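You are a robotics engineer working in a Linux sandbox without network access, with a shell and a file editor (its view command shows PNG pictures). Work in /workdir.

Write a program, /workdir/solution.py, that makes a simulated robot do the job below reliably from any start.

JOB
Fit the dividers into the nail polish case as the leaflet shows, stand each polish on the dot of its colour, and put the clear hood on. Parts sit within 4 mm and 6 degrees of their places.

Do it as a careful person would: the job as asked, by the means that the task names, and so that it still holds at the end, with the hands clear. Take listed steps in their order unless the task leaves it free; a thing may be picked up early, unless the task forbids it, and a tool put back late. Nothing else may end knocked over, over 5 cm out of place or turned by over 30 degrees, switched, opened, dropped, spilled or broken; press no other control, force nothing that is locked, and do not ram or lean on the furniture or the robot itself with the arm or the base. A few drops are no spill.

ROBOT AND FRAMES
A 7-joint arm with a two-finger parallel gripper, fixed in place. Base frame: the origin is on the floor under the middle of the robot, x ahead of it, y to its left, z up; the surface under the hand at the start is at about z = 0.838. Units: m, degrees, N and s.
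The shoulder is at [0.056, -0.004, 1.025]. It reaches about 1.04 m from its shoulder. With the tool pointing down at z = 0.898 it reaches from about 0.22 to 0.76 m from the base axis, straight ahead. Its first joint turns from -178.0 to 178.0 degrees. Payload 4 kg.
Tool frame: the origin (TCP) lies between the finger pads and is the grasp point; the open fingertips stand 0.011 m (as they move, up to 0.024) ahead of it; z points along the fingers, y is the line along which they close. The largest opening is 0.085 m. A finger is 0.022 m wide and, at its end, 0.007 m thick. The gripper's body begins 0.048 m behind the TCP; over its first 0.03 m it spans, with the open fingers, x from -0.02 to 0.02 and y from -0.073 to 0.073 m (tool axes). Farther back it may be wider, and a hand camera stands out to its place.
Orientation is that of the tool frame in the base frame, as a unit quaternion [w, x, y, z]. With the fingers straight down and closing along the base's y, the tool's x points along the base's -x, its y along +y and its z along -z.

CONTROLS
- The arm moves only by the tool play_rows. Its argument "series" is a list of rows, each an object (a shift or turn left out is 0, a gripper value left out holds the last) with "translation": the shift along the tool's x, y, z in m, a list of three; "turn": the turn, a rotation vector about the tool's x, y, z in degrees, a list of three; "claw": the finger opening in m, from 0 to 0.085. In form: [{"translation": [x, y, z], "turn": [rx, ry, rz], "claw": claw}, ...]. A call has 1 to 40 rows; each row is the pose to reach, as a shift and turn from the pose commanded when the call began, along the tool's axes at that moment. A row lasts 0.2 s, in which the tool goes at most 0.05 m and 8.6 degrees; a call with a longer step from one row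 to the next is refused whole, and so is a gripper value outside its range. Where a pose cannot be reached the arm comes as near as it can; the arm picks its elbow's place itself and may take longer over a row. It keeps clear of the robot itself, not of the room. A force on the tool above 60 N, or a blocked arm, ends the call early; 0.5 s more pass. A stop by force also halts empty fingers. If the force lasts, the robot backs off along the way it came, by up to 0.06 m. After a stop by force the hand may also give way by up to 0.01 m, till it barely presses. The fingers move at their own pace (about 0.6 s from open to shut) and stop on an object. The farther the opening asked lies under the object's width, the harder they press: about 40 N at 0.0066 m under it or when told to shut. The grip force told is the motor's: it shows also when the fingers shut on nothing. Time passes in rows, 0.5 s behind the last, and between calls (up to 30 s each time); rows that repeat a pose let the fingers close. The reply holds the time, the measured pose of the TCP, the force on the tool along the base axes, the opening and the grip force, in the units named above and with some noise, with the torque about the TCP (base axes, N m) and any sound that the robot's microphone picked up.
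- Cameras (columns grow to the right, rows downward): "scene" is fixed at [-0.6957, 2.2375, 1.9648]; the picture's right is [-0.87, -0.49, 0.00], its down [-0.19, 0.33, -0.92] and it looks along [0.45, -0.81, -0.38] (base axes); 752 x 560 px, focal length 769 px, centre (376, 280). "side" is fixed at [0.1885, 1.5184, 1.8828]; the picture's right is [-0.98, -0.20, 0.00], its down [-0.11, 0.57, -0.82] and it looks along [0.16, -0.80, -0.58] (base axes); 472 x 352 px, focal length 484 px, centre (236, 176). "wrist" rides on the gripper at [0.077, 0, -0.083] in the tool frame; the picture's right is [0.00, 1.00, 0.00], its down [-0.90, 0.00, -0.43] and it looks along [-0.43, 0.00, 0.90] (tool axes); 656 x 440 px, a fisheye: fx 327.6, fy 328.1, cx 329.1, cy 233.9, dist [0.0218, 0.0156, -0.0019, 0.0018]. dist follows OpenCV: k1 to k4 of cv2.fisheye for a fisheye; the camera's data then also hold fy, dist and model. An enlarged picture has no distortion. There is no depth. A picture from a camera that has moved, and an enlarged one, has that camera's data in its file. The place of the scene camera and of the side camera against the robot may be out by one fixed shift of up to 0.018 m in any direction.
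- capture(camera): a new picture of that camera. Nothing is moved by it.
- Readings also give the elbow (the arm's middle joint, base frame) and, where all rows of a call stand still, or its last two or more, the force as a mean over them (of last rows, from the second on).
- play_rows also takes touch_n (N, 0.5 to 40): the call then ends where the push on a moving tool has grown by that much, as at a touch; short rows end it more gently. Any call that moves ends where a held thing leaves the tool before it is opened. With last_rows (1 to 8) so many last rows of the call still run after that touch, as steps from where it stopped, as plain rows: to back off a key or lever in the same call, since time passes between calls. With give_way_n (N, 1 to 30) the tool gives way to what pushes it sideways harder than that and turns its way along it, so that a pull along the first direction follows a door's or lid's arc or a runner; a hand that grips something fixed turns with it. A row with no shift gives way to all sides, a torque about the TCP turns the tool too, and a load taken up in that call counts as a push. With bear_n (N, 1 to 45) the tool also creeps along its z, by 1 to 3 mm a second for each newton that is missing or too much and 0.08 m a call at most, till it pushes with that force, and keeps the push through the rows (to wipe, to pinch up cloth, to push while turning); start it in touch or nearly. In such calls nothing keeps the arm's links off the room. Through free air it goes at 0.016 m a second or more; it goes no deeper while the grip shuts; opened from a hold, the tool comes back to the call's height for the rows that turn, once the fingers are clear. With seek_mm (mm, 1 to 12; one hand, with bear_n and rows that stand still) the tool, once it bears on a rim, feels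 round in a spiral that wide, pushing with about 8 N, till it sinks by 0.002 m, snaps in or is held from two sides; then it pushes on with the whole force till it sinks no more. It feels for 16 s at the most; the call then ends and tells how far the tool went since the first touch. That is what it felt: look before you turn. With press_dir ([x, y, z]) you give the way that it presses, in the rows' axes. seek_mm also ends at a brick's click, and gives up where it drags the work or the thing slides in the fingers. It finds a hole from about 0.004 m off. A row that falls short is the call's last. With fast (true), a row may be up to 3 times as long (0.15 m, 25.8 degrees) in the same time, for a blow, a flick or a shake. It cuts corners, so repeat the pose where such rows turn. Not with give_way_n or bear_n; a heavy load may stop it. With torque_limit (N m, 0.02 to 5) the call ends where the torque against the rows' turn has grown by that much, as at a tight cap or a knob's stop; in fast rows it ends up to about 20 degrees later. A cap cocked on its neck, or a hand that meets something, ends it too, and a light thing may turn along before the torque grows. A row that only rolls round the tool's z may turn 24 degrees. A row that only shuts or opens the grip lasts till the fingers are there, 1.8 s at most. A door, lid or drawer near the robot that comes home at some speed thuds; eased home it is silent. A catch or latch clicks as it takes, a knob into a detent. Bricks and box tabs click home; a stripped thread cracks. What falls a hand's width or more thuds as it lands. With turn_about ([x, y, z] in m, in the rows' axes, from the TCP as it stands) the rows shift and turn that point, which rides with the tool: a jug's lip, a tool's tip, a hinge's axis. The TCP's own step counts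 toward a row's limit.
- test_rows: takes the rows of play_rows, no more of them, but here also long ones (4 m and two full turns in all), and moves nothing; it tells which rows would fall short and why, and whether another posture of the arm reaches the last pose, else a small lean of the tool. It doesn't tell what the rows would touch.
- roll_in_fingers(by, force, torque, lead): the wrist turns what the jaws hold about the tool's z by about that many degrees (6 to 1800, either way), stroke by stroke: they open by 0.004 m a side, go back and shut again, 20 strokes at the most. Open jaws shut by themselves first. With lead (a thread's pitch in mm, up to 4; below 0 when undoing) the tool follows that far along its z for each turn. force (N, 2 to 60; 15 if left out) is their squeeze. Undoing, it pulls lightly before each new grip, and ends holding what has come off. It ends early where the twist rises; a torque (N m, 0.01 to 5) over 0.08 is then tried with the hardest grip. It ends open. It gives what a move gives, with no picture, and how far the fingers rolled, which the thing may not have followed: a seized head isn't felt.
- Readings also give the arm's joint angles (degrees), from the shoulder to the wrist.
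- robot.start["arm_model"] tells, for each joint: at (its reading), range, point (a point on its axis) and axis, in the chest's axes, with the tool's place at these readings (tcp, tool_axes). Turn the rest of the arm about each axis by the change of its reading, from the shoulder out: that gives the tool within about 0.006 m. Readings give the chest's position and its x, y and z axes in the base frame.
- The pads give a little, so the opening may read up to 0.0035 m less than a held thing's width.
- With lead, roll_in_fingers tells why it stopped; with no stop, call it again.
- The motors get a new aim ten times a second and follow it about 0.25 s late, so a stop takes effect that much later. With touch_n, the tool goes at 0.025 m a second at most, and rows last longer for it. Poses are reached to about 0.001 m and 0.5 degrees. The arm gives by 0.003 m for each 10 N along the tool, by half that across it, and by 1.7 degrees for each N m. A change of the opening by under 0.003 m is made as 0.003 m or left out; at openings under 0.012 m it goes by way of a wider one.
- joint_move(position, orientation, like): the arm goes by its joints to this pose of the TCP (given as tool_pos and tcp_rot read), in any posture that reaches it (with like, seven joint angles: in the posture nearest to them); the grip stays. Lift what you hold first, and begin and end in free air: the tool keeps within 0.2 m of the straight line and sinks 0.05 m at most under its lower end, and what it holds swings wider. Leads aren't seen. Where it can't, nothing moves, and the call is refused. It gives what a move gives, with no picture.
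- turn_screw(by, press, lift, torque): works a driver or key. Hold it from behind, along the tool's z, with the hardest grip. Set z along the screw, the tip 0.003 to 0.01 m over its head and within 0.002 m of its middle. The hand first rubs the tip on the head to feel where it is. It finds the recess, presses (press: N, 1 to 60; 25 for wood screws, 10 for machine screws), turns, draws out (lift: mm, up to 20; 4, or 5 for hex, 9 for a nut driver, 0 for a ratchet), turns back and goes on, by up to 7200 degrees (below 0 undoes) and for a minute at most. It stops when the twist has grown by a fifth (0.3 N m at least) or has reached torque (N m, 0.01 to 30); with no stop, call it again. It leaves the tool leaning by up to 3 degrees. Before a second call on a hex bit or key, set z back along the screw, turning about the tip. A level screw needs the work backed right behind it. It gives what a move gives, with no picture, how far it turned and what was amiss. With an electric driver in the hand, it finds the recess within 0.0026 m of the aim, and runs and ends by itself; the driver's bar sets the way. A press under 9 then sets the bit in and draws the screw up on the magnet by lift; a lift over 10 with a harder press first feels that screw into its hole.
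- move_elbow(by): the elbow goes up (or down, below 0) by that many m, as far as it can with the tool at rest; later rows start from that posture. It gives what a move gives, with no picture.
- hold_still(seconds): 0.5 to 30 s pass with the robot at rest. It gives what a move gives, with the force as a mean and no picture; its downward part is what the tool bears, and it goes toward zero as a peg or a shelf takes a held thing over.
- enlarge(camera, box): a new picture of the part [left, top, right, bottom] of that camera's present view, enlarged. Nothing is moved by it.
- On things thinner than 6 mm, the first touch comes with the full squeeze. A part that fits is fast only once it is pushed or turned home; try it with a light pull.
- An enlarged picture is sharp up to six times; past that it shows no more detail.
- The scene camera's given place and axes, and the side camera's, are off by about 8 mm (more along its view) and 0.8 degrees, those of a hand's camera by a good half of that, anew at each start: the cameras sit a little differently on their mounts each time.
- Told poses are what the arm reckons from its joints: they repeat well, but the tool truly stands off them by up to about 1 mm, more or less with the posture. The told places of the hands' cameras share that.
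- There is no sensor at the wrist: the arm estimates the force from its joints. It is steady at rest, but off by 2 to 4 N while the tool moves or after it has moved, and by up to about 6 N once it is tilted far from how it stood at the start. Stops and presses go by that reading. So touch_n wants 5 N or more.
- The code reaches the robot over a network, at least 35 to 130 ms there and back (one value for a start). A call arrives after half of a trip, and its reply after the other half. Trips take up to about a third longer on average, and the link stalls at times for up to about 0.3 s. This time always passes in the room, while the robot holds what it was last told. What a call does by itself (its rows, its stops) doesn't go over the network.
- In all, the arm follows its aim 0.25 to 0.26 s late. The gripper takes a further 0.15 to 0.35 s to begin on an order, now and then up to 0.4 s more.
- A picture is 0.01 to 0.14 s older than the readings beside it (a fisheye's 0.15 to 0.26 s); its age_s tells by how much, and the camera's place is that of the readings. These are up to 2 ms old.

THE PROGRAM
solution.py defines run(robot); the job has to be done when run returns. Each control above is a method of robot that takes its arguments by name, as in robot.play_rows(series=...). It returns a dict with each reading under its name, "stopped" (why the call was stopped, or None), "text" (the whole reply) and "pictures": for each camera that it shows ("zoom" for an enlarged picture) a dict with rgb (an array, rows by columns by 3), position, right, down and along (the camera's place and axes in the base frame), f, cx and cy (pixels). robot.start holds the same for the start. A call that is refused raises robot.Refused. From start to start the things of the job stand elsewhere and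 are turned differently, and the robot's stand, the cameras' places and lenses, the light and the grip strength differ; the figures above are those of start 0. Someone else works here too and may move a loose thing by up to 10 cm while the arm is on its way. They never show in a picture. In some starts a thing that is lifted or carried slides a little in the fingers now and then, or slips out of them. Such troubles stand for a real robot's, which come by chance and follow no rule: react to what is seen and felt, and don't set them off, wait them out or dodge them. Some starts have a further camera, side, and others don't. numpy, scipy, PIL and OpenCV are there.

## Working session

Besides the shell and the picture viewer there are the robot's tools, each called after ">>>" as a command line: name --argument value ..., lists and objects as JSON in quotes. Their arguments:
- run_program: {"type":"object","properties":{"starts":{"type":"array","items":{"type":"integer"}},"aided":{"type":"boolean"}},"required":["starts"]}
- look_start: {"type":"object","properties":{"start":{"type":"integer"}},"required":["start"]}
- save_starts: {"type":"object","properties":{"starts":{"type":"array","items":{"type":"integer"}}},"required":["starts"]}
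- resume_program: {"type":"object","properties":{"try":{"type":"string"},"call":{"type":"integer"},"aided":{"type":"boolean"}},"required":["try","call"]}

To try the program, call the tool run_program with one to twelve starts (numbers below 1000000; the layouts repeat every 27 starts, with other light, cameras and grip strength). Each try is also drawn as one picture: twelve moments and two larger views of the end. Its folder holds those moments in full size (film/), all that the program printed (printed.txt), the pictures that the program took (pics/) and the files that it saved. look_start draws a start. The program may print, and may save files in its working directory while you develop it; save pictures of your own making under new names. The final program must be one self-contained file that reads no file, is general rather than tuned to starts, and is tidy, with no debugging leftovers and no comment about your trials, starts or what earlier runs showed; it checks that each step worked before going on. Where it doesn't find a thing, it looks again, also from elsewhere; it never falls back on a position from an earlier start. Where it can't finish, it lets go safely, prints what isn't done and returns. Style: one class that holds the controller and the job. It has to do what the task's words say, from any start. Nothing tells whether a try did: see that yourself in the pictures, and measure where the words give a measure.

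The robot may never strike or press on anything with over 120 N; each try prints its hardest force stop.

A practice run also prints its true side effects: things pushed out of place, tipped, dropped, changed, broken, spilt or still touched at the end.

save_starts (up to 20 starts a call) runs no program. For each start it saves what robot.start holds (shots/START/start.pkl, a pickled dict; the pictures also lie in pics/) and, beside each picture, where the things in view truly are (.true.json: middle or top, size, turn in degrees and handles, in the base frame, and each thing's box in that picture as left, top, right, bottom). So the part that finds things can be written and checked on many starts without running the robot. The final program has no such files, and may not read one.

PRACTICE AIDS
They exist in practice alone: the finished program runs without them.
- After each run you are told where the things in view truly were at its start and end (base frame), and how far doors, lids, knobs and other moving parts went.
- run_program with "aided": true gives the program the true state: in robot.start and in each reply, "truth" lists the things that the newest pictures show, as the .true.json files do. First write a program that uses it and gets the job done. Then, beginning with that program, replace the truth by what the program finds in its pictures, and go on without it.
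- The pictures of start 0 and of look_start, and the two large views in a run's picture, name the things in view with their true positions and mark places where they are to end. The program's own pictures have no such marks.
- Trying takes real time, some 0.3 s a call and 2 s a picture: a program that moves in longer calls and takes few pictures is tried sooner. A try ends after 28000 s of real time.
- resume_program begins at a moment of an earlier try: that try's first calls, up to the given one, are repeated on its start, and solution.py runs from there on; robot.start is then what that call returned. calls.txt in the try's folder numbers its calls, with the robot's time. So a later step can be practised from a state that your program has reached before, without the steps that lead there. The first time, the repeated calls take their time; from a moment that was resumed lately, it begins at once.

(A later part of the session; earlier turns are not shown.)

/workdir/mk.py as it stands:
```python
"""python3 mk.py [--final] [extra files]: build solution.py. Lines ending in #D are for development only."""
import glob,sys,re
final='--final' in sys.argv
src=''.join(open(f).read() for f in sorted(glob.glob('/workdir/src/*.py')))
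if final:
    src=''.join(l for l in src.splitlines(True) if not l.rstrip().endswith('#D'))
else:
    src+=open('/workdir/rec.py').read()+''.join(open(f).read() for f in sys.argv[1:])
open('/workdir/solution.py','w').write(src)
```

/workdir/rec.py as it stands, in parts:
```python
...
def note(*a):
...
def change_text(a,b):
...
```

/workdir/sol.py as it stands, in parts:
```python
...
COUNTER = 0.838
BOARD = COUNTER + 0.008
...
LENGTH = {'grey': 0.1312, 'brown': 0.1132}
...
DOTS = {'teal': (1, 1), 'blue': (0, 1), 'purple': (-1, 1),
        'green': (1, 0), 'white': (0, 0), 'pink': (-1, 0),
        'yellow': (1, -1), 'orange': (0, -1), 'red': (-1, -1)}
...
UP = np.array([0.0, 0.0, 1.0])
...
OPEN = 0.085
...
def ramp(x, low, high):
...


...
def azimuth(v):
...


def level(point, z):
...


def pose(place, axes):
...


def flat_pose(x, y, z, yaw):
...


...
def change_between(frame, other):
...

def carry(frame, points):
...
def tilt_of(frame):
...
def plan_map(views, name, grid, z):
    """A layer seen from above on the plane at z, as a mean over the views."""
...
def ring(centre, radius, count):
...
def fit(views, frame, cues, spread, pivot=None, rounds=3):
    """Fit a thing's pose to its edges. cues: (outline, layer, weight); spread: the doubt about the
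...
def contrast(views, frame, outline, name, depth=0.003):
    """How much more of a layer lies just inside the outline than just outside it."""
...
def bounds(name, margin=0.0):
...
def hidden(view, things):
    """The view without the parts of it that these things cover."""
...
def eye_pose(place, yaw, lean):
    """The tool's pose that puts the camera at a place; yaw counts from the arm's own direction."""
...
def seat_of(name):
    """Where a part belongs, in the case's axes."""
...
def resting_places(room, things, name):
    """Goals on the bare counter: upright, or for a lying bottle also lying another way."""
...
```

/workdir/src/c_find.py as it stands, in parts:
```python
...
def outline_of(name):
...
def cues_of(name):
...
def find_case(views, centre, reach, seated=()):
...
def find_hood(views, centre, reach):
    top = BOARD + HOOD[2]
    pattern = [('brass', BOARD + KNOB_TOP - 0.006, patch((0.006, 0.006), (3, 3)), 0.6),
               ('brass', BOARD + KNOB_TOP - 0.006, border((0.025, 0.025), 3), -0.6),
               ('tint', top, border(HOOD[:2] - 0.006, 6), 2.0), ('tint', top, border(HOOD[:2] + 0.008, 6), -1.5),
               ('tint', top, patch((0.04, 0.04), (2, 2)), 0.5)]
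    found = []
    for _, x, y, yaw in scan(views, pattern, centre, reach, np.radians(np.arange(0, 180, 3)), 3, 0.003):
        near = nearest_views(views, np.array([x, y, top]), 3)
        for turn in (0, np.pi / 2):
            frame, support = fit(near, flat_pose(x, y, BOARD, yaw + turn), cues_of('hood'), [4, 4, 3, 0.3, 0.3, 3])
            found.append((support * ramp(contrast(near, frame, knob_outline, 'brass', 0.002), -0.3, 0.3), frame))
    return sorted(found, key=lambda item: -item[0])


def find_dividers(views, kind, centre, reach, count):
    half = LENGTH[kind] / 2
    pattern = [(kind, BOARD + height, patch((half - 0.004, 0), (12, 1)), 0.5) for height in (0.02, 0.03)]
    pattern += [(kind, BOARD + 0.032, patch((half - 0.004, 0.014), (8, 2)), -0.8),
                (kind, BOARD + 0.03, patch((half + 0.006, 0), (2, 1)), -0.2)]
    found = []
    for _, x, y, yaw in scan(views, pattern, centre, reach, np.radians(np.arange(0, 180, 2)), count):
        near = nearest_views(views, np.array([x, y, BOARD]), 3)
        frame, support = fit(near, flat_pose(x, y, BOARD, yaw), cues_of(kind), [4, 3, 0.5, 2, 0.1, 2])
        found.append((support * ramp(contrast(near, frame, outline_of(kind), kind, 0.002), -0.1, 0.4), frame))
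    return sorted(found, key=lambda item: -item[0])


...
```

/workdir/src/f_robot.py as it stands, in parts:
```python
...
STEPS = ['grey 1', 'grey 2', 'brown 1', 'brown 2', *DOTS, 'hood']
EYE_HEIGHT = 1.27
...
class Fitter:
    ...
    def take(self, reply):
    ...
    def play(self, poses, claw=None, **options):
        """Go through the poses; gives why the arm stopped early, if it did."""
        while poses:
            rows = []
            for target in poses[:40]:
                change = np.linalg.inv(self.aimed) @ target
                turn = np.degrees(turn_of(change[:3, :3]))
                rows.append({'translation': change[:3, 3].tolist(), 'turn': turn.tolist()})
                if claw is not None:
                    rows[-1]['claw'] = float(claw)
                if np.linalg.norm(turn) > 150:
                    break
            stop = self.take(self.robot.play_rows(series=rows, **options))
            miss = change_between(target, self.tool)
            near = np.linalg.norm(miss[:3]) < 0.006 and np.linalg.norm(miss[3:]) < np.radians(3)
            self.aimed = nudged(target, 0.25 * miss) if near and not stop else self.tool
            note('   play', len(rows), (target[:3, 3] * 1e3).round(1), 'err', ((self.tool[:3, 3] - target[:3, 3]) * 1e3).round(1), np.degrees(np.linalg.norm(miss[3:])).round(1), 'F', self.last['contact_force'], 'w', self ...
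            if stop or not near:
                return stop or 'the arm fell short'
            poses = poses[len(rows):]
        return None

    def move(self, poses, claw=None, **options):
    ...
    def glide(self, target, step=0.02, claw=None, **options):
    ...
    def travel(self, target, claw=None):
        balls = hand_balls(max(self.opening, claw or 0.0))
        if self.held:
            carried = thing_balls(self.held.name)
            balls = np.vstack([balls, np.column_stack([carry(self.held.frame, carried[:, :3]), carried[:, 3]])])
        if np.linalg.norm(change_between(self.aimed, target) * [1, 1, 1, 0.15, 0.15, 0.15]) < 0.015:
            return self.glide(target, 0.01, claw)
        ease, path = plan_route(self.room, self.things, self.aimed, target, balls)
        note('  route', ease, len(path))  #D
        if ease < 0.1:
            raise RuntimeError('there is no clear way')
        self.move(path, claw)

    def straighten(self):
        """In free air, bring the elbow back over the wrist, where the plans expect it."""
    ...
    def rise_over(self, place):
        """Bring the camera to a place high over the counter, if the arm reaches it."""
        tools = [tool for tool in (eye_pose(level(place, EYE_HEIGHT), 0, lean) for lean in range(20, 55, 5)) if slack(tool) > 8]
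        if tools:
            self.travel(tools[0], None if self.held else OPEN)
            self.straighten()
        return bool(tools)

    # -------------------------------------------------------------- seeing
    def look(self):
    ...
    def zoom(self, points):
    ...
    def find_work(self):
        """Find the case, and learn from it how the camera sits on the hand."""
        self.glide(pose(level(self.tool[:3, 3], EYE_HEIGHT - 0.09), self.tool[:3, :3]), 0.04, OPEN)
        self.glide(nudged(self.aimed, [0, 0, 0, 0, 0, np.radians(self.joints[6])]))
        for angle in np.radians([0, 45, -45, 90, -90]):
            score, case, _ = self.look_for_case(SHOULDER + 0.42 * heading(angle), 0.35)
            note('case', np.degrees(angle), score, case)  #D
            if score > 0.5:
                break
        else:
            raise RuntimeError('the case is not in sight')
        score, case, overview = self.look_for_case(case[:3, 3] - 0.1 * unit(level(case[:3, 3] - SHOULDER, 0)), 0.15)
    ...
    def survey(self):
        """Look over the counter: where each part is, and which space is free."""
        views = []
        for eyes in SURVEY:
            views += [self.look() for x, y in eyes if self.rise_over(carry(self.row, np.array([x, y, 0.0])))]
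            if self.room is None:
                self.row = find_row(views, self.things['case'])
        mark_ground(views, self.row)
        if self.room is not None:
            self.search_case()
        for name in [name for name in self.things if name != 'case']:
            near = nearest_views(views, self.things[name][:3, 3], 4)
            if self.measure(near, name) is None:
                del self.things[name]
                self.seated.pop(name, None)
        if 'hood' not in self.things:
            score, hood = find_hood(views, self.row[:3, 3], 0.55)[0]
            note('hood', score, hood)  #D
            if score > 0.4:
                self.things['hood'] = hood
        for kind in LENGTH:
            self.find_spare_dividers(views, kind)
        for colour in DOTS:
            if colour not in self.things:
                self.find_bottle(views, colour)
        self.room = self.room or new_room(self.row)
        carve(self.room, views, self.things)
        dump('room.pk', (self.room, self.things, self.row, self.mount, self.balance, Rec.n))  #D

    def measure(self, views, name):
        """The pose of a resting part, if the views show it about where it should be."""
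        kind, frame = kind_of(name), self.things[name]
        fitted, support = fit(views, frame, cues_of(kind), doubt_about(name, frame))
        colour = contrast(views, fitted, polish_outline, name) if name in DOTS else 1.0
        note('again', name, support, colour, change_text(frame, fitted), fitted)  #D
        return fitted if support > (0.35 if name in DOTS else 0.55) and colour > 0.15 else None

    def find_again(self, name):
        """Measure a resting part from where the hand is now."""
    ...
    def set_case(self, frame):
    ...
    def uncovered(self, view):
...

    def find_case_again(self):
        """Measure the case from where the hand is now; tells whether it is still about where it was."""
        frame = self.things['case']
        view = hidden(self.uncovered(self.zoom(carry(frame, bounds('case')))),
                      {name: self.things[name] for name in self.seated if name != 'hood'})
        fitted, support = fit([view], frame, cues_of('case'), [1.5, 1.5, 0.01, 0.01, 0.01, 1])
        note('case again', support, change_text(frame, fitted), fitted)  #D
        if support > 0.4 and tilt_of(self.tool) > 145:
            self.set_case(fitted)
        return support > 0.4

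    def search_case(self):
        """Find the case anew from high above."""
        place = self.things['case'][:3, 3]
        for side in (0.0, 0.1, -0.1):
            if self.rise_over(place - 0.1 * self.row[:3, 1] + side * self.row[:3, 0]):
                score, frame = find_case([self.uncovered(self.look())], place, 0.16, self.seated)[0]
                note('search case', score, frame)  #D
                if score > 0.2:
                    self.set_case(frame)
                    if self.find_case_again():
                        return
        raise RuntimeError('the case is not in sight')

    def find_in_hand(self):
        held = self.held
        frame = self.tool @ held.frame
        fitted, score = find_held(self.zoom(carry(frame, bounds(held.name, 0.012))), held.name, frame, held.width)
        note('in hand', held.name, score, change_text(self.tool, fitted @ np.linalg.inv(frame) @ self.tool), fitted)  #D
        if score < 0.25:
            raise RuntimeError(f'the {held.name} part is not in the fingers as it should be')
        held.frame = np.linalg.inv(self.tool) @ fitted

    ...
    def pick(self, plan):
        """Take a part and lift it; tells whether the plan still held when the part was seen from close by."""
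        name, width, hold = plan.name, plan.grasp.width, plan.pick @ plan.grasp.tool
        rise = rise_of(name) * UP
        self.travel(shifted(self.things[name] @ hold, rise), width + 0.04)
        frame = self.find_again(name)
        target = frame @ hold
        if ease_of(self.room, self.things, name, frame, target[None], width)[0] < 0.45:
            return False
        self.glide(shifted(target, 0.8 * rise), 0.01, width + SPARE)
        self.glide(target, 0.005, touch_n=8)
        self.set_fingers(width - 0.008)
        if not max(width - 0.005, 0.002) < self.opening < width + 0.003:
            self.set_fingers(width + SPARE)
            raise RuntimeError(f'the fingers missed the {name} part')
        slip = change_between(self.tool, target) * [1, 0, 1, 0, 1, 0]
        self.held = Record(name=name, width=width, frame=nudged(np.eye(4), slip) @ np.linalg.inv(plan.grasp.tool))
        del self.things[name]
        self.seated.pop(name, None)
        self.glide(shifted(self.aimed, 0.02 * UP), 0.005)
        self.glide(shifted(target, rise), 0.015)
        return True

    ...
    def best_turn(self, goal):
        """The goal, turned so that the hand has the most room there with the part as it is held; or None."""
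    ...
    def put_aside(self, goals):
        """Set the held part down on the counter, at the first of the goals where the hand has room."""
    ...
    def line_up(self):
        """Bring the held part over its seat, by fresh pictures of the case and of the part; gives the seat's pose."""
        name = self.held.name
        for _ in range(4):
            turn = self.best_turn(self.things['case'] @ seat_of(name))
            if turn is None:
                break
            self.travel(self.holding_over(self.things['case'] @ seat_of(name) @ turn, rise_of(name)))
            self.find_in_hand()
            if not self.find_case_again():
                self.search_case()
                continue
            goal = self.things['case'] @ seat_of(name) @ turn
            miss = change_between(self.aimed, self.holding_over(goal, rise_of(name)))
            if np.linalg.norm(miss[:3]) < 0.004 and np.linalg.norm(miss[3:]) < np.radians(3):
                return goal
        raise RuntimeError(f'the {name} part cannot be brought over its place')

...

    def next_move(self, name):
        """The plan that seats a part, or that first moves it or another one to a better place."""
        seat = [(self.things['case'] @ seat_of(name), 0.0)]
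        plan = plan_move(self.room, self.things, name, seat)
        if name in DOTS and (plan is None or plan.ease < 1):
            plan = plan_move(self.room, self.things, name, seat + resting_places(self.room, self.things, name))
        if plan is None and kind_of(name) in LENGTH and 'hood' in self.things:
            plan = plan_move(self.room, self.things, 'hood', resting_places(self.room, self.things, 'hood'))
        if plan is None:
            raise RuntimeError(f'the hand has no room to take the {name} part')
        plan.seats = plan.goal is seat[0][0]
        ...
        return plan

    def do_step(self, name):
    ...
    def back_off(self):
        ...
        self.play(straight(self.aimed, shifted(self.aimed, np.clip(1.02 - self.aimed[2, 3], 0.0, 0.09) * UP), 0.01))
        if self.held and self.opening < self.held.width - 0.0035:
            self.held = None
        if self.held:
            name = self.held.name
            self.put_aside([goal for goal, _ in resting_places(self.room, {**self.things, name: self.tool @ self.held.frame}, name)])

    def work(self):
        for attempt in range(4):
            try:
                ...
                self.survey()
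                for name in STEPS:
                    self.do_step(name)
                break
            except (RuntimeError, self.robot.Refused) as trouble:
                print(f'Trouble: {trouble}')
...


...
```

```bash
cd /workdir && python3 - <<'EOF'
s=open('src/c_find.py').read()
s=s.replace("""        for turn in (0, np.pi / 2):
            frame, support = fit(near, flat_pose(x, y, BOARD, yaw + turn), cues_of('hood'), [4, 4, 3, 0.3, 0.3, 3])""","""        for turn in (0, np.pi / 2):
            frame, support = fit(near, flat_pose(x, y, COUNTER + 0.004, yaw + turn), cues_of('hood'), [4, 4, 4, 0.3, 0.3, 3])""")
s=s.replace("""        frame, support = fit(near, flat_pose(x, y, BOARD, yaw), cues_of(kind), [4, 3, 0.5, 2, 0.1, 2])
        found.append((support * ramp(contrast(near, frame, outline_of(kind), kind, 0.002), -0.1, 0.4), frame))
""","""        ground = BOARD if plan_map(near, 'wood', carry(flat_pose(x, y, 0, yaw), ring(0 * UP, 0.03, 12)[:, :3]), BOARD).mean() > 0.15 else COUNTER
        frame, support = fit(near, flat_pose(x, y, ground, yaw), cues_of(kind), [4, 3, 0.5, 2, 0.1, 2])
        found.append((support * ramp(contrast(near, frame, outline_of(kind), kind, 0.002), -0.1, 0.4), frame))
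""")
open('src/c_find.py','w').write(s)

s=open('src/f_robot.py').read()
s=s.replace("""            stop = self.take(self.robot.play_rows(series=rows, **options))
""","""            stop = self.take(self.robot.play_rows(series=rows, **options))
            if self.held and self.opening < self.held.width - 0.0035:
                name, self.held, self.aimed = self.held.name, None, self.tool
                note('LOST', name, self.tool, stop)  #D
                raise RuntimeError(f'the {name} part slipped out of the fingers')
""")
s=s.replace("""        if tools:
            self.travel(tools[0], None if self.held else OPEN)
            self.straighten()
        return bool(tools)
""","""        if not tools:
            return False
        try:
            self.travel(tools[0], None if self.held else OPEN)
        except RuntimeError as trouble:
            note('rise_over', trouble)  #D
            if 'body' not in str(trouble) and 'clear way' not in str(trouble):
                raise
            return False
        self.straighten()
        return True
""")
s=s.replace("""        self.glide(pose(level(self.tool[:3, 3], EYE_HEIGHT - 0.09), self.tool[:3, :3]), 0.04, OPEN)
""","""        angles = np.linspace(0, -azimuth(self.tool[:3, 3]), 20)
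        self.move([flat_pose(0, 0, 0, angle) @ self.aimed for angle in angles], OPEN)
        self.glide(pose(level(self.tool[:3, 3], EYE_HEIGHT - 0.09), self.tool[:3, :3]), 0.04)
""")
a=s.index("        if self.room is not None:\n            self.search_case()"); b=s.index("        for kind in LENGTH:\n            self.find_spare")
s=s[:a]+"""        if self.room is not None:
            self.search_case()
            self.review()
        self.things = {name: frame for name, frame in self.things.items() if name == 'case' or name in self.seated}
        if 'hood' not in self.seated:
            score, hood = find_hood(views, self.row[:3, 3], 0.55)[0]
            note('hood', score, hood)  #D
            if score > 0.3:
                self.things['hood'] = hood
"""+s[b:]
s=s.replace("""        return fitted if support > (0.35 if name in DOTS else 0.55) and colour > 0.15 else None""",
"""        return fitted if support > (0.55 if kind in LENGTH else 0.35) and colour > 0.22 else None""")
a=s.index("    def find_case_again(self)"); b=s.index("    def find_in_hand")
s=s[:a]+'''    def find_case_again(self, least=0.35):
        """The case as it is seen from where the hand is now, if it is still about where it was."""
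        frame = self.things['case']
        view = hidden(self.uncovered(self.zoom(carry(frame, bounds('case')))),
                      {name: self.things[name] for name in self.seated if name != 'hood'})
        fitted, support = fit([view], frame, cues_of('case'), [1.5, 1.5, 0.01, 0.01, 0.01, 1])
        note('case again', support, change_text(frame, fitted), fitted)  #D
        upright = tilt_of(self.tool) > 145
        if support < least - 0.08 * (not upright) or np.linalg.norm(fitted[:3, 3] - frame[:3, 3]) > 0.0035:
            return None
        if upright:
            self.set_case(fitted)
        return fitted

    def search_case(self):
        """Find the case anew from high above."""
        place = self.things['case'][:3, 3]
        for side in (0.0, 0.1, -0.1):
            if self.rise_over(place - 0.1 * self.row[:3, 1] + side * self.row[:3, 0]):
                score, frame = find_case([self.uncovered(self.look())], place, 0.16, self.seated)[0]
                note('search case', score, frame)  #D
                if score > 0.2:
                    self.set_case(frame)
                    if self.find_case_again() is not None:
                        return
        raise RuntimeError('the case is not in sight')

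    def review(self):
        """Look at the parts in the case from two sides, and strike those that are not in their places off the list."""
        views, place = [], self.things['case'][:3, 3]
        for side in (-0.07, 0.07):
            tool = eye_pose(level(place - 0.04 * self.row[:3, 1] + side * self.row[:3, 0], 1.17), 0, 20)
            self.travel(tool, OPEN)
            views.append(self.zoom(carry(self.things['case'], bounds('hood', 0.005))))
        if self.find_case_again(0.5) is None:
            self.search_case()
        for name in [name for name in self.seated if name in DOTS]:
            frame = self.measure([hidden(view, self.in_front(view, name)) for view in views], name)
            self.check_seat(name, self.things['case'], frame)

    def in_front(self, view, name):
        """The case's other bottles that stand nearer to the camera."""
        distances = {other: np.linalg.norm(self.things[other][:3, 3] - view.place) for other in self.seated if other in DOTS}
        return {other: self.things[other] for other, distance in distances.items() if distance < distances[name]}

'''+s[b:]
s=s.replace("""        self.held = Record(name=name, width=width, frame=""","""        self.held = Record(name=name, width=width, origin=frame, frame=""")
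s=s.replace("""        for _ in range(4):
            turn = self.best_turn(self.things['case'] @ seat_of(name))""","""        least = 0.55
        for _ in range(5):
            turn = self.best_turn(self.things['case'] @ seat_of(name))""")
s=s.replace("""            if not self.find_case_again():
                self.search_case()
                continue""","""            if self.find_case_again(least) is None:
                self.search_case()
                least = 0.35
                continue""")
a=s.index("        self.find_case_again()\n        self.check_seat(name)"); b=s.index("    def next_move")
s=s[:a]+'''        case = self.find_case_again()
        if case is None:
            raise RuntimeError('the case is not where it should be')
        self.check_seat(name, case, self.find_again(name))

    def check_seat(self, name, case, frame):
        """Strike a part off the list if it is not seen close enough to its place in the case."""
        miss = 1.0 if frame is None else np.linalg.norm(change_between(case @ seat_of(name), frame)[:3])
        note('SEAT', name, miss * 1e3)  #D
        if miss > 0.003:
            del self.seated[name]
            self.things[name] = self.things[name] if frame is None else frame

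'''+s[b:]
s=s.replace("""        if self.held and self.opening < self.held.width - 0.0035:
            self.held = None
        if self.held:
            name = self.held.name
            self.put_aside([goal for goal, _ in resting_places(self.room, {**self.things, name: self.tool @ self.held.frame}, name)])
""","""        if self.held:
            name = self.held.name
            goals = resting_places(self.room, {**self.things, name: self.held.origin}, name)
            self.put_aside([self.held.origin] + [goal for goal, _ in goals])
""")
s=s.replace("""                for name in STEPS:
                    self.do_step(name)
                break
""","""                for name in STEPS[:-1]:
                    self.do_step(name)
                self.review()
                for name in STEPS:
                    self.do_step(name)
                break
""")
open('src/f_robot.py','w').write(s)
EOF
python3 mk.py && python3 -c "import solution"
```

```text
(no output)
```

>>> run_program --starts '[29,30,31,33,36,37,38,39]' --aided true

```text
start 29: the program ran to its end; ended at 697 s after 334 calls; force stops 0; side effects: none; picture: runs/017_start29/film.png
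truly, at the start (base frame, m): nail polish case middle [0.477, 0.418, 0.861], turned -45.0 degrees; long grey divider middle [0.594, 0.332, 0.863], turned 40.0 degrees; short brown divider middle [0.643, 0.274, 0.863], turned 40.0 degrees; long grey divider middle [0.618, 0.303, 0.863], turned 40.0 degrees; short brown divider middle [0.668, 0.245, 0.863], turned 40.0 degrees; blue nail polish middle [0.193, 0.669, 0.882], turned -81.0 degrees; yellow nail polish middle [0.256, 0.64, 0.882], turned 117.0 degrees; pink nail polish middle [0.355, 0.687, 0.882], turned -10.0 degrees; teal nail polish middle [0.429, 0.576, 0.882], turned -133.0 degrees; red nail polish middle [0.362, 0.482, 0.882], turned -45.0 degrees; white nail polish middle [0.288, 0.546, 0.882], turned 95.0 degrees; purple nail polish middle [0.387, 0.622, 0.882], turned 116.0 degrees; orange nail polish middle [0.377, 0.555, 0.882], turned -32.0 degrees; green nail polish middle [0.236, 0.728, 0.882], turned 61.0 degrees; clear hood middle [0.732, 0.169, 0.898], turned -50.0 degrees; polish board middle [0.318, 0.608, 0.842], turned -45.0 degrees
truly, at the end (base frame, m): nail polish case middle [0.477, 0.418, 0.861], turned -45.0 degrees; long grey divider middle [0.491, 0.433, 0.867], turned -45.0 degrees; short brown divider middle [0.494, 0.403, 0.867], turned 45.0 degrees; long grey divider middle [0.463, 0.405, 0.867], turned -45.0 degrees; short brown divider middle [0.461, 0.435, 0.867], turned 45.0 degrees; blue nail polish middle [0.506, 0.447, 0.886], turned -96.0 degrees; yellow nail polish middle [0.482, 0.358, 0.886], turned 88.0 degrees; pink nail polish middle [0.446, 0.45, 0.886], turned -24.0 degrees; teal nail polish middle [0.538, 0.414, 0.886], turned 167.0 degrees;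 red nail polish middle [0.416, 0.423, 0.886], turned -60.0 degrees; white nail polish middle [0.477, 0.419, 0.886], turned 80.0 degrees; purple nail polish middle [0.472, 0.48, 0.886], turned 71.0 degrees; orange nail polish middle [0.449, 0.39, 0.886], turned -62.0 degrees; green nail polish middle [0.51, 0.383, 0.886], turned 16.0 degrees; clear hood middle [0.477, 0.419, 0.902], turned -45.0 degrees; straightener jaw middle [0.687, 0.516, 0.886], turned to 8.0 degrees (shut 0.0, open 8.0)
truly, parts that move: wax warmer dial turns from 0 (shut) to 180 (open) degrees: 0 at the start, 0 to 0 on the way, 0 at the end; straightener jaw turns from 0 (shut) to 8 (open) degrees: 8 at the start, 8 to 8 on the way, 8 at the end; steamer nozzle turns from 0 (shut) to 30 (open) degrees: -0 at the start, -0 to -0 on the way, -0 at the end; make-up mirror head turns from 0 (shut) to 25 (open) degrees: 0 at the start, 0 to 0 on the way, 0 at the end
Not done: nothing

start 30: the program ran to its end; ended at 719 s after 357 calls; force stops 0; side effects: none; picture: runs/017_start30/film.png
truly, at the start (base frame, m): nail polish case middle [0.367, 0.434, 0.861], turned -43.0 degrees; long grey divider middle [0.437, 0.309, 0.863], turned 50.0 degrees; short brown divider middle [0.496, 0.261, 0.863], turned 50.0 degrees; long grey divider middle [0.466, 0.285, 0.863], turned 50.0 degrees; short brown divider middle [0.525, 0.237, 0.863], turned 50.0 degrees; blue nail polish middle [0.068, 0.683, 0.882], turned 59.0 degrees; yellow nail polish middle [0.153, 0.494, 0.852], turned 137.0 degrees; pink nail polish middle [0.129, 0.76, 0.882], turned 47.0 degrees; teal nail polish middle [0.355, 0.598, 0.882], turned 67.0 degrees; red nail polish middle [0.26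, 0.496, 0.882], turned 137.0 degrees; white nail polish middle [0.202, 0.641, 0.882], turned 35.0 degrees; purple nail polish middle [0.151, 0.703, 0.882], turned 165.0 degrees; orange nail polish middle [0.235, 0.688, 0.882], turned 56.0 degrees; green nail polish middle [0.312, 0.637, 0.882], turned 6.0 degrees; clear hood middle [0.602, 0.173, 0.898], turned -40.0 degrees; polish board middle [0.212, 0.644, 0.842], turned -45.0 degrees
truly, at the end (base frame, m): nail polish case middle [0.367, 0.434, 0.861], turned -43.0 degrees; long grey divider middle [0.381, 0.449, 0.867], turned 137.0 degrees; short brown divider middle [0.384, 0.419, 0.867], turned 47.0 degrees; long grey divider middle [0.353, 0.42, 0.867], turned 137.0 degrees; short brown divider middle [0.35, 0.451, 0.867], turned 47.0 degrees; blue nail polish middle [0.394, 0.463, 0.886], turned 86.0 degrees; yellow nail polish middle [0.372, 0.374, 0.886], turned -169.0 degrees; pink nail polish middle [0.333, 0.466, 0.886], turned -57.0 degrees; teal nail polish middle [0.428, 0.433, 0.886], turned 8.0 degrees; red nail polish middle [0.306, 0.437, 0.886], turned 139.0 degrees; white nail polish middle [0.366, 0.435, 0.886], turned 6.0 degrees; purple nail polish middle [0.36, 0.496, 0.886], turned 136.0 degrees; orange nail polish middle [0.338, 0.406, 0.886], turned 57.0 degrees; green nail polish middle [0.4, 0.402, 0.886], turned -143.0 degrees; clear hood middle [0.368, 0.435, 0.902], turned -43.0 degrees; straightener jaw middle [0.58, 0.551, 0.886], turned to 8.0 degrees (shut 0.0, open 8.0)
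truly, parts that move: wax warmer dial turns from 0 (shut) to 180 (open) degrees: 0 at the start, 0 to 0 on the way, 0 at the end; straightener jaw turns from 0 (shut) to 8 (open) degrees: 8 at the start, 8 to 8 on the way, 8 at the end; steamer nozzle turns from 0 (shut) to 30 (open) degrees: -0 at the start, -0 to -0 on the way, -0 at the end; make-up mirror head turns from 0 (shut) to 25 (open) degrees: 0 at the start, 0 to 0 on the way, 0 at the end; nail drawer slides from 0 (shut) to 360 (open) mm: 0 at the start, 0 to 0 on the way, 0 at the end
Not done: nothing

start 31: the program ran to its end; ended at 531 s after 249 calls; force stops 0; side effects: none; picture: runs/017_start31/film.png
truly, at the start (base frame, m): nail polish case middle [0.453, 0.339, 0.861], turned -51.0 degrees; long grey divider middle [0.607, 0.292, 0.863], turned 46.0 degrees; short brown divider middle [0.662, 0.239, 0.863], turned 46.0 degrees; long grey divider middle [0.634, 0.265, 0.863], turned 46.0 degrees; short brown divider middle [0.689, 0.212, 0.863], turned 46.0 degrees; blue nail polish middle [0.215, 0.564, 0.882], turned -151.0 degrees; yellow nail polish middle [0.313, 0.602, 0.882], turned 39.0 degrees; pink nail polish middle [0.429, 0.543, 0.882], turned -154.0 degrees; teal nail polish middle [0.37, 0.58, 0.882], turned 106.0 degrees; red nail polish middle [0.303, 0.527, 0.882], turned 120.0 degrees; white nail polish middle [0.21, 0.7, 0.882], turned 66.0 degrees; purple nail polish middle [0.274, 0.48, 0.882], turned -94.0 degrees; orange nail polish middle [0.401, 0.491, 0.882], turned -11.0 degrees; green nail polish middle [0.323, 0.75, 0.852], turned 139.0 degrees; clear hood middle [0.761, 0.143, 0.898], turned -44.0 degrees
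truly, at the end (base frame, m): nail polish case middle [0.453, 0.339, 0.861], turned -51.0 degrees; long grey divider middle [0.469, 0.352, 0.867], turned 129.0 degrees; short brown divider middle [0.468, 0.321, 0.867], turned 39.0 degrees; long grey divider middle [0.438, 0.327, 0.867], turned 129.0 degrees; short brown divider middle [0.69, 0.211, 0.863], turned 46.0 degrees; blue nail polish middle [0.215, 0.564, 0.882], turned -151.0 degrees; yellow nail polish middle [0.313, 0.602, 0.882], turned 39.0 degrees; pink nail polish middle [0.429, 0.543, 0.882], turned -154.0 degrees; teal nail polish middle [0.37, 0.58, 0.882], turned 106.0 degrees; red nail polish middle [0.303, 0.527, 0.882], turned 120.0 degrees; white nail polish middle [0.21, 0.7, 0.882], turned 66.0 degrees; purple nail polish middle [0.274, 0.48, 0.882], turned -94.0 degrees; orange nail polish middle [0.401, 0.491, 0.882], turned -11.0 degrees; green nail polish middle [0.323, 0.75, 0.852], turned 139.0 degrees; clear hood middle [0.761, 0.142, 0.898], turned -44.0 degrees; steamer nozzle middle [0.209, 0.775, 1.003], turned to -0.0 degrees (shut 0.0, open 30.0)
truly, parts that move: wax warmer dial turns from 0 (shut) to 180 (open) degrees: 0 at the start, 0 to 0 on the way, 0 at the end; straightener jaw turns from 0 (shut) to 8 (open) degrees: 8 at the start, 8 to 8 on the way, 8 at the end; steamer nozzle turns from 0 (shut) to 30 (open) degrees: -0 at the start, -0 to -0 on the way, -0 at the end; make-up mirror head turns from 0 (shut) to 25 (open) degrees: 0 at the start, 0 to 0 on the way, 0 at the end; hair straightener switch slides from 0 (shut) to 10 (open) mm: 0 at the start, 0 to 0 on the way, 0 at the end
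Trouble: the hand has no room to take the brown 2 part
Trouble: the hand has no room to take the brown 2 part
Trouble: the hand has no room to take the brown 2 part
Trouble: the hand has no room to take the brown 2 part
Not done: brown 2, teal, blue, purple, green, white, pink, yellow, orange, red, hood

start 33: the program ran to its end; ended at 698 s after 337 calls; force stops 0; side effects: none; picture: runs/017_start33/film.png
truly, at the start (base frame, m): nail polish case middle [0.467, 0.401, 0.861], turned -45.0 degrees; long grey divider middle [0.548, 0.279, 0.863], turned 48.0 degrees; short brown divider middle [0.604, 0.228, 0.863], turned 48.0 degrees; long grey divider middle [0.576, 0.254, 0.863], turned 48.0 degrees; short brown divider middle [0.632, 0.202, 0.863], turned 48.0 degrees; blue nail polish middle [0.338, 0.676, 0.882], turned 118.0 degrees; yellow nail polish middle [0.372, 0.478, 0.882], turned 109.0 degrees; pink nail polish middle [0.253, 0.744, 0.882], turned 112.0 degrees; teal nail polish middle [0.199, 0.633, 0.882], turned 107.0 degrees; red nail polish middle [0.346, 0.551, 0.882], turned -138.0 degrees; white nail polish middle [0.228, 0.583, 0.882], turned -146.0 degrees; purple nail polish middle [0.293, 0.635, 0.882], turned -94.0 degrees; orange nail polish middle [0.432, 0.562, 0.882], turned -111.0 degrees; green nail polish middle [0.378, 0.641, 0.882], turned 41.0 degrees; clear hood middle [0.706, 0.135, 0.898], turned -42.0 degrees
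truly, at the end (base frame, m): nail polish case middle [0.467, 0.401, 0.861], turned -45.0 degrees; long grey divider middle [0.481, 0.415, 0.867], turned -45.0 degrees; short brown divider middle [0.484, 0.385, 0.867], turned 45.0 degrees; long grey divider middle [0.453, 0.387, 0.867], turned -45.0 degrees; short brown divider middle [0.451, 0.417, 0.867], turned 45.0 degrees; blue nail polish middle [0.496, 0.428, 0.886], turned 73.0 degrees; yellow nail polish middle [0.471, 0.341, 0.886], turned 93.0 degrees; pink nail polish middle [0.433, 0.433, 0.886], turned 7.0 degrees; teal nail polish middle [0.528, 0.396, 0.886], turned 122.0 degrees; red nail polish middle [0.406, 0.406, 0.886], turned -154.0 degrees; white nail polish middle [0.467, 0.4, 0.886], turned -177.0 degrees; purple nail polish middle [0.464, 0.461, 0.886], turned -124.0 degrees; orange nail polish middle [0.439, 0.373, 0.886], turned 174.0 degrees; green nail polish middle [0.5, 0.368, 0.886], turned -3.0 degrees; clear hood middle [0.468, 0.401, 0.902], turned -45.0 degrees; straightener jaw middle [0.687, 0.515, 0.886], turned to 8.0 degrees (shut 0.0, open 8.0)
truly, parts that move: wax warmer dial turns from 0 (shut) to 180 (open) degrees: 0 at the start, 0 to 0 on the way, 0 at the end; straightener jaw turns from 0 (shut) to 8 (open) degrees: 8 at the start, 8 to 8 on the way, 8 at the end; steamer nozzle turns from 0 (shut) to 30 (open) degrees: -0 at the start, -0 to -0 on the way, -0 at the end; make-up mirror head turns from 0 (shut) to 25 (open) degrees: 0 at the start, 0 to 0 on the way, 0 at the end; facial steamer power button slides from 0 (shut) to 2 (open) mm: -0 at the start, -0 to -0 on the way, -0 at the end
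Not done: nothing

start 36: the program ran to its end; ended at 660 s after 333 calls; force stops 0; side effects: none; picture: runs/017_start36/film.png
truly, at the start (base frame, m): nail polish case middle [0.498, 0.01, 0.861], turned -91.0 degrees; long grey divider middle [0.481, -0.121, 0.863], turned -1.0 degrees; short brown divider middle [0.479, -0.197, 0.863], turned -1.0 degrees; long grey divider middle [0.48, -0.159, 0.863], turned -1.0 degrees; short brown divider middle [0.478, -0.235, 0.863], turned -1.0 degrees; blue nail polish middle [0.49, 0.373, 0.882], turned -87.0 degrees; yellow nail polish middle [0.407, 0.314, 0.852], turned -88.0 degrees; pink nail polish middle [0.521, 0.286, 0.882], turned 109.0 degrees; teal nail polish middle [0.511, 0.136, 0.882], turned -165.0 degrees; red nail polish middle [0.588, 0.268, 0.882], turned 165.0 degrees; white nail polish middle [0.553, 0.377, 0.882], turned -87.0 degrees; purple nail polish middle [0.516, 0.206, 0.882], turned -11.0 degrees; orange nail polish middle [0.628, 0.212, 0.882], turned 60.0 degrees; green nail polish middle [0.6, 0.369, 0.882], turned 177.0 degrees; clear hood middle [0.476, -0.335, 0.898], turned -91.0 degrees; divider board middle [0.478, -0.257, 0.848], turned -91.0 degrees
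truly, at the end (base frame, m): nail polish case middle [0.498, 0.01, 0.861], turned -91.0 degrees; long grey divider middle [0.519, 0.01, 0.867], turned 89.0 degrees; short brown divider middle [0.498, -0.013, 0.867], turned -1.0 degrees; long grey divider middle [0.479, 0.01, 0.867], turned 89.0 degrees; short brown divider middle [0.499, 0.033, 0.867], turned -1.0 degrees; blue nail polish middle [0.539, 0.008, 0.886], turned 153.0 degrees; yellow nail polish middle [0.457, -0.035, 0.886], turned 20.0 degrees; pink nail polish middle [0.499, 0.056, 0.886], turned 79.0 degrees; teal nail polish middle [0.538, -0.038, 0.886], turned -180.0 degrees; red nail polish middle [0.46, 0.058, 0.886], turned 134.0 degrees; white nail polish middle [0.497, 0.01, 0.886], turned -44.0 degrees; purple nail polish middle [0.539, 0.055, 0.886], turned -43.0 degrees; orange nail polish middle [0.46, 0.011, 0.886], turned -91.0 degrees; green nail polish middle [0.498, -0.036, 0.886], turned -109.0 degrees; clear hood middle [0.498, 0.009, 0.902], turned -91.0 degrees; straightener jaw middle [0.75, -0.071, 0.886], turned to 8.0 degrees (shut 0.0, open 8.0)
truly, parts that move: wax warmer dial turns from 0 (shut) to 180 (open) degrees: 0 at the start, 0 to 0 on the way, 0 at the end; straightener jaw turns from 0 (shut) to 8 (open) degrees: 8 at the start, 8 to 8 on the way, 8 at the end; steamer nozzle turns from 0 (shut) to 30 (open) degrees: -0 at the start, -0 to -0 on the way, -0 at the end; make-up mirror head turns from 0 (shut) to 25 (open) degrees: 0 at the start, 0 to 0 on the way, 0 at the end; nail drawer slides from 0 (shut) to 360 (open) mm: 0 at the start, 0 to 0 on the way, 0 at the end
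Not done: nothing

start 37: the program ran to its end; ended at 697 s after 342 calls; force stops 0; side effects: none; picture: runs/017_start37/film.png
truly, at the start (base frame, m): nail polish case middle [0.46, 0.389, 0.861], turned -45.0 degrees; long grey divider middle [0.564, 0.276, 0.863], turned 32.0 degrees; short brown divider middle [0.604, 0.211, 0.863], turned 32.0 degrees; long grey divider middle [0.584, 0.243, 0.863], turned 32.0 degrees; short brown divider middle [0.624, 0.179, 0.863], turned 32.0 degrees; blue nail polish middle [0.316, 0.637, 0.882], turned -54.0 degrees; yellow nail polish middle [0.216, 0.545, 0.882], turned -134.0 degrees; pink nail polish middle [0.226, 0.718, 0.882], turned -16.0 degrees; teal nail polish middle [0.391, 0.554, 0.882], turned 77.0 degrees; red nail polish middle [0.351, 0.438, 0.882], turned 75.0 degrees; white nail polish middle [0.277, 0.526, 0.882], turned 102.0 degrees; purple nail polish middle [0.262, 0.6, 0.882], turned 18.0 degrees; orange nail polish middle [0.371, 0.491, 0.882], turned -45.0 degrees; green nail polish middle [0.322, 0.559, 0.882], turned 142.0 degrees; clear hood middle [0.677, 0.094, 0.898], turned -58.0 degrees; polish board middle [0.283, 0.573, 0.842], turned -45.0 degrees
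truly, at the end (base frame, m): nail polish case middle [0.46, 0.389, 0.861], turned -45.0 degrees; long grey divider middle [0.474, 0.403, 0.867], turned -45.0 degrees; short brown divider middle [0.477, 0.373, 0.867], turned 45.0 degrees; long grey divider middle [0.446, 0.375, 0.867], turned -45.0 degrees; short brown divider middle [0.443, 0.405, 0.867], turned 45.0 degrees; blue nail polish middle [0.488, 0.418, 0.886], turned -99.0 degrees; yellow nail polish middle [0.464, 0.329, 0.886], turned -164.0 degrees; pink nail polish middle [0.427, 0.421, 0.886], turned -136.0 degrees; teal nail polish middle [0.519, 0.385, 0.886], turned 2.0 degrees; red nail polish middle [0.4, 0.393, 0.886], turned 61.0 degrees; white nail polish middle [0.459, 0.389, 0.886], turned 72.0 degrees; purple nail polish middle [0.455, 0.45, 0.886], turned 33.0 degrees; orange nail polish middle [0.432, 0.361, 0.886], turned -60.0 degrees; green nail polish middle [0.492, 0.357, 0.886], turned 96.0 degrees; clear hood middle [0.461, 0.389, 0.902], turned -45.0 degrees; straightener jaw middle [0.651, 0.48, 0.886], turned to 8.0 degrees (shut 0.0, open 8.0)
truly, parts that move: wax warmer dial turns from 0 (shut) to 180 (open) degrees: 0 at the start, 0 to 0 on the way, 0 at the end; straightener jaw turns from 0 (shut) to 8 (open) degrees: 8 at the start, 8 to 8 on the way, 8 at the end; steamer nozzle turns from 0 (shut) to 30 (open) degrees: -0 at the start, -0 to -0 on the way, -0 at the end; make-up mirror head turns from 0 (shut) to 25 (open) degrees: 0 at the start, 0 to 0 on the way, 0 at the end; facial steamer power button slides from 0 (shut) to 2 (open) mm: -0 at the start, -0 to -0 on the way, -0 at the end
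Not done: nothing

start 38: the program ran to its end; ended at 749 s after 376 calls; force stops 0; side effects: none; picture: runs/017_start38/film.png
truly, at the start (base frame, m): nail polish case middle [0.389, 0.46, 0.861], turned -45.0 degrees; long grey divider middle [0.478, 0.329, 0.863], turned 51.0 degrees; short brown divider middle [0.536, 0.281, 0.863], turned 51.0 degrees; long grey divider middle [0.507, 0.305, 0.863], turned 51.0 degrees; short brown divider middle [0.566, 0.257, 0.863], turned 51.0 degrees; blue nail polish middle [0.003, 0.647, 0.852], turned 132.0 degrees; yellow nail polish middle [0.242, 0.525, 0.882], turned 40.0 degrees; pink nail polish middle [0.149, 0.596, 0.882], turned -141.0 degrees; teal nail polish middle [0.116, 0.652, 0.882], turned -57.0 degrees; red nail polish middle [0.255, 0.586, 0.882], turned -129.0 degrees; white nail polish middle [0.281, 0.641, 0.882], turned -115.0 degrees; purple nail polish middle [0.257, 0.696, 0.882], turned 131.0 degrees; orange nail polish middle [0.329, 0.576, 0.882], turned -135.0 degrees; green nail polish middle [0.151, 0.728, 0.882], turned 165.0 degrees; clear hood middle [0.643, 0.193, 0.898], turned -39.0 degrees; divider board middle [0.583, 0.243, 0.848], turned -39.0 degrees
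truly, at the end (base frame, m): nail polish case middle [0.389, 0.46, 0.861], turned -45.0 degrees; long grey divider middle [0.403, 0.474, 0.867], turned 135.0 degrees; short brown divider middle [0.406, 0.444, 0.867], turned 45.0 degrees; long grey divider middle [0.375, 0.445, 0.867], turned 135.0 degrees; short brown divider middle [0.373, 0.476, 0.867], turned 45.0 degrees; blue nail polish middle [0.419, 0.488, 0.886], turned -84.0 degrees; yellow nail polish middle [0.393, 0.399, 0.886], turned 10.0 degrees; pink nail polish middle [0.356, 0.493, 0.886], turned -172.0 degrees; teal nail polish middle [0.449, 0.455, 0.886], turned -117.0 degrees; red nail polish middle [0.328, 0.464, 0.886], turned -160.0 degrees; white nail polish middle [0.39, 0.461, 0.886], turned -176.0 degrees; purple nail polish middle [0.385, 0.523, 0.886], turned 101.0 degrees; orange nail polish middle [0.361, 0.432, 0.886], turned -165.0 degrees; green nail polish middle [0.421, 0.428, 0.886], turned 150.0 degrees; clear hood middle [0.39, 0.46, 0.902], turned -45.0 degrees; straightener jaw middle [0.58, 0.551, 0.886], turned to 8.0 degrees (shut 0.0, open 8.0)
truly, parts that move: wax warmer dial turns from 0 (shut) to 180 (open) degrees: 0 at the start, 0 to 0 on the way, 0 at the end; straightener jaw turns from 0 (shut) to 8 (open) degrees: 8 at the start, 8 to 8 on the way, 8 at the end; steamer nozzle turns from 0 (shut) to 30 (open) degrees: -0 at the start, -0 to -0 on the way, -0 at the end; make-up mirror head turns from 0 (shut) to 25 (open) degrees: 0 at the start, 0 to 0 on the way, 0 at the end; nail drawer slides from 0 (shut) to 360 (open) mm: 0 at the start, 0 to 0 on the way, 0 at the end
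Trouble: the white part is not where it should be
Not done: nothing

start 39: the program ran to its end; ended at 919 s after 473 calls; force stops 0; side effects: none; picture: runs/017_start39/film.png
truly, at the start (base frame, m): nail polish case middle [0.524, -0.012, 0.861], turned -91.0 degrees; long grey divider middle [0.61, -0.182, 0.863], turned 4.0 degrees; short brown divider middle [0.616, -0.258, 0.863], turned 4.0 degrees; long grey divider middle [0.613, -0.22, 0.863], turned 4.0 degrees; short brown divider middle [0.619, -0.295, 0.863], turned 4.0 degrees; blue nail polish middle [0.629, 0.184, 0.882], turned -161.0 degrees; yellow nail polish middle [0.491, 0.388, 0.882], turned -118.0 degrees; pink nail polish middle [0.636, 0.262, 0.882], turned 38.0 degrees; teal nail polish middle [0.536, 0.289, 0.882], turned 9.0 degrees; red nail polish middle [0.562, 0.153, 0.882], turned 30.0 degrees; white nail polish middle [0.564, 0.345, 0.882], turned -120.0 degrees; purple nail polish middle [0.559, 0.209, 0.882], turned 99.0 degrees; orange nail polish middle [0.398, 0.209, 0.852], turned -91.0 degrees; green nail polish middle [0.615, 0.345, 0.882], turned -90.0 degrees; clear hood middle [0.626, -0.395, 0.898], turned -86.0 degrees; steamer nozzle middle [0.646, 0.45, 1.003], turned to -0.0 degrees (shut 0.0, open 30.0)
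truly, at the end (base frame, m): nail polish case middle [0.524, -0.012, 0.861], turned -91.0 degrees; long grey divider middle [0.545, -0.012, 0.867], turned -91.0 degrees; short brown divider middle [0.524, -0.035, 0.867], turned -1.0 degrees; long grey divider middle [0.505, -0.011, 0.867], turned -91.0 degrees; short brown divider middle [0.525, 0.011, 0.867], turned -1.0 degrees; blue nail polish middle [0.565, -0.014, 0.886], turned -12.0 degrees; yellow nail polish middle [0.485, -0.057, 0.886], turned -44.0 degrees; pink nail polish middle [0.526, 0.035, 0.886], turned -83.0 degrees; teal nail polish middle [0.564, -0.057, 0.886], turned -23.0 degrees; red nail polish middle [0.486, 0.036, 0.886], turned -2.0 degrees; white nail polish middle [0.525, -0.011, 0.886], turned -91.0 degrees; purple nail polish middle [0.566, 0.034, 0.886], turned 51.0 degrees; orange nail polish middle [0.484, -0.013, 0.886], turned 1.0 degrees; green nail polish middle [0.523, -0.058, 0.886], turned -17.0 degrees; clear hood middle [0.394, -0.323, 0.89], turned -86.0 degrees; straightener jaw middle [0.75, -0.071, 0.886], turned to 8.0 degrees (shut 0.0, open 8.0)
truly, parts that move: steamer nozzle turns from 0 (shut) to 30 (open) degrees: -0 at the start, -0 to -0 on the way, -0 at the end; straightener jaw turns from 0 (shut) to 8 (open) degrees: 8 at the start, 8 to 8 on the way, 8 at the end; wax warmer dial turns from 0 (shut) to 180 (open) degrees: 0 at the start, 0 to 0 on the way, 0 at the end; make-up mirror head turns from 0 (shut) to 25 (open) degrees: 0 at the start, 0 to 0 on the way, 0 at the end; nail drawer slides from 0 (shut) to 360 (open) mm: 0 at the start, 0 to 0 on the way, 0 at the end; facial steamer power button slides from 0 (shut) to 2 (open) mm: -0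 at the start, -0 to -0 on the way, -0 at the end
Trouble: the hood part slipped out of the fingers
Trouble: the hood part is not in sight
Trouble: the hood part is not in sight
Trouble: the hood part is not in sight
Not done: hood
```

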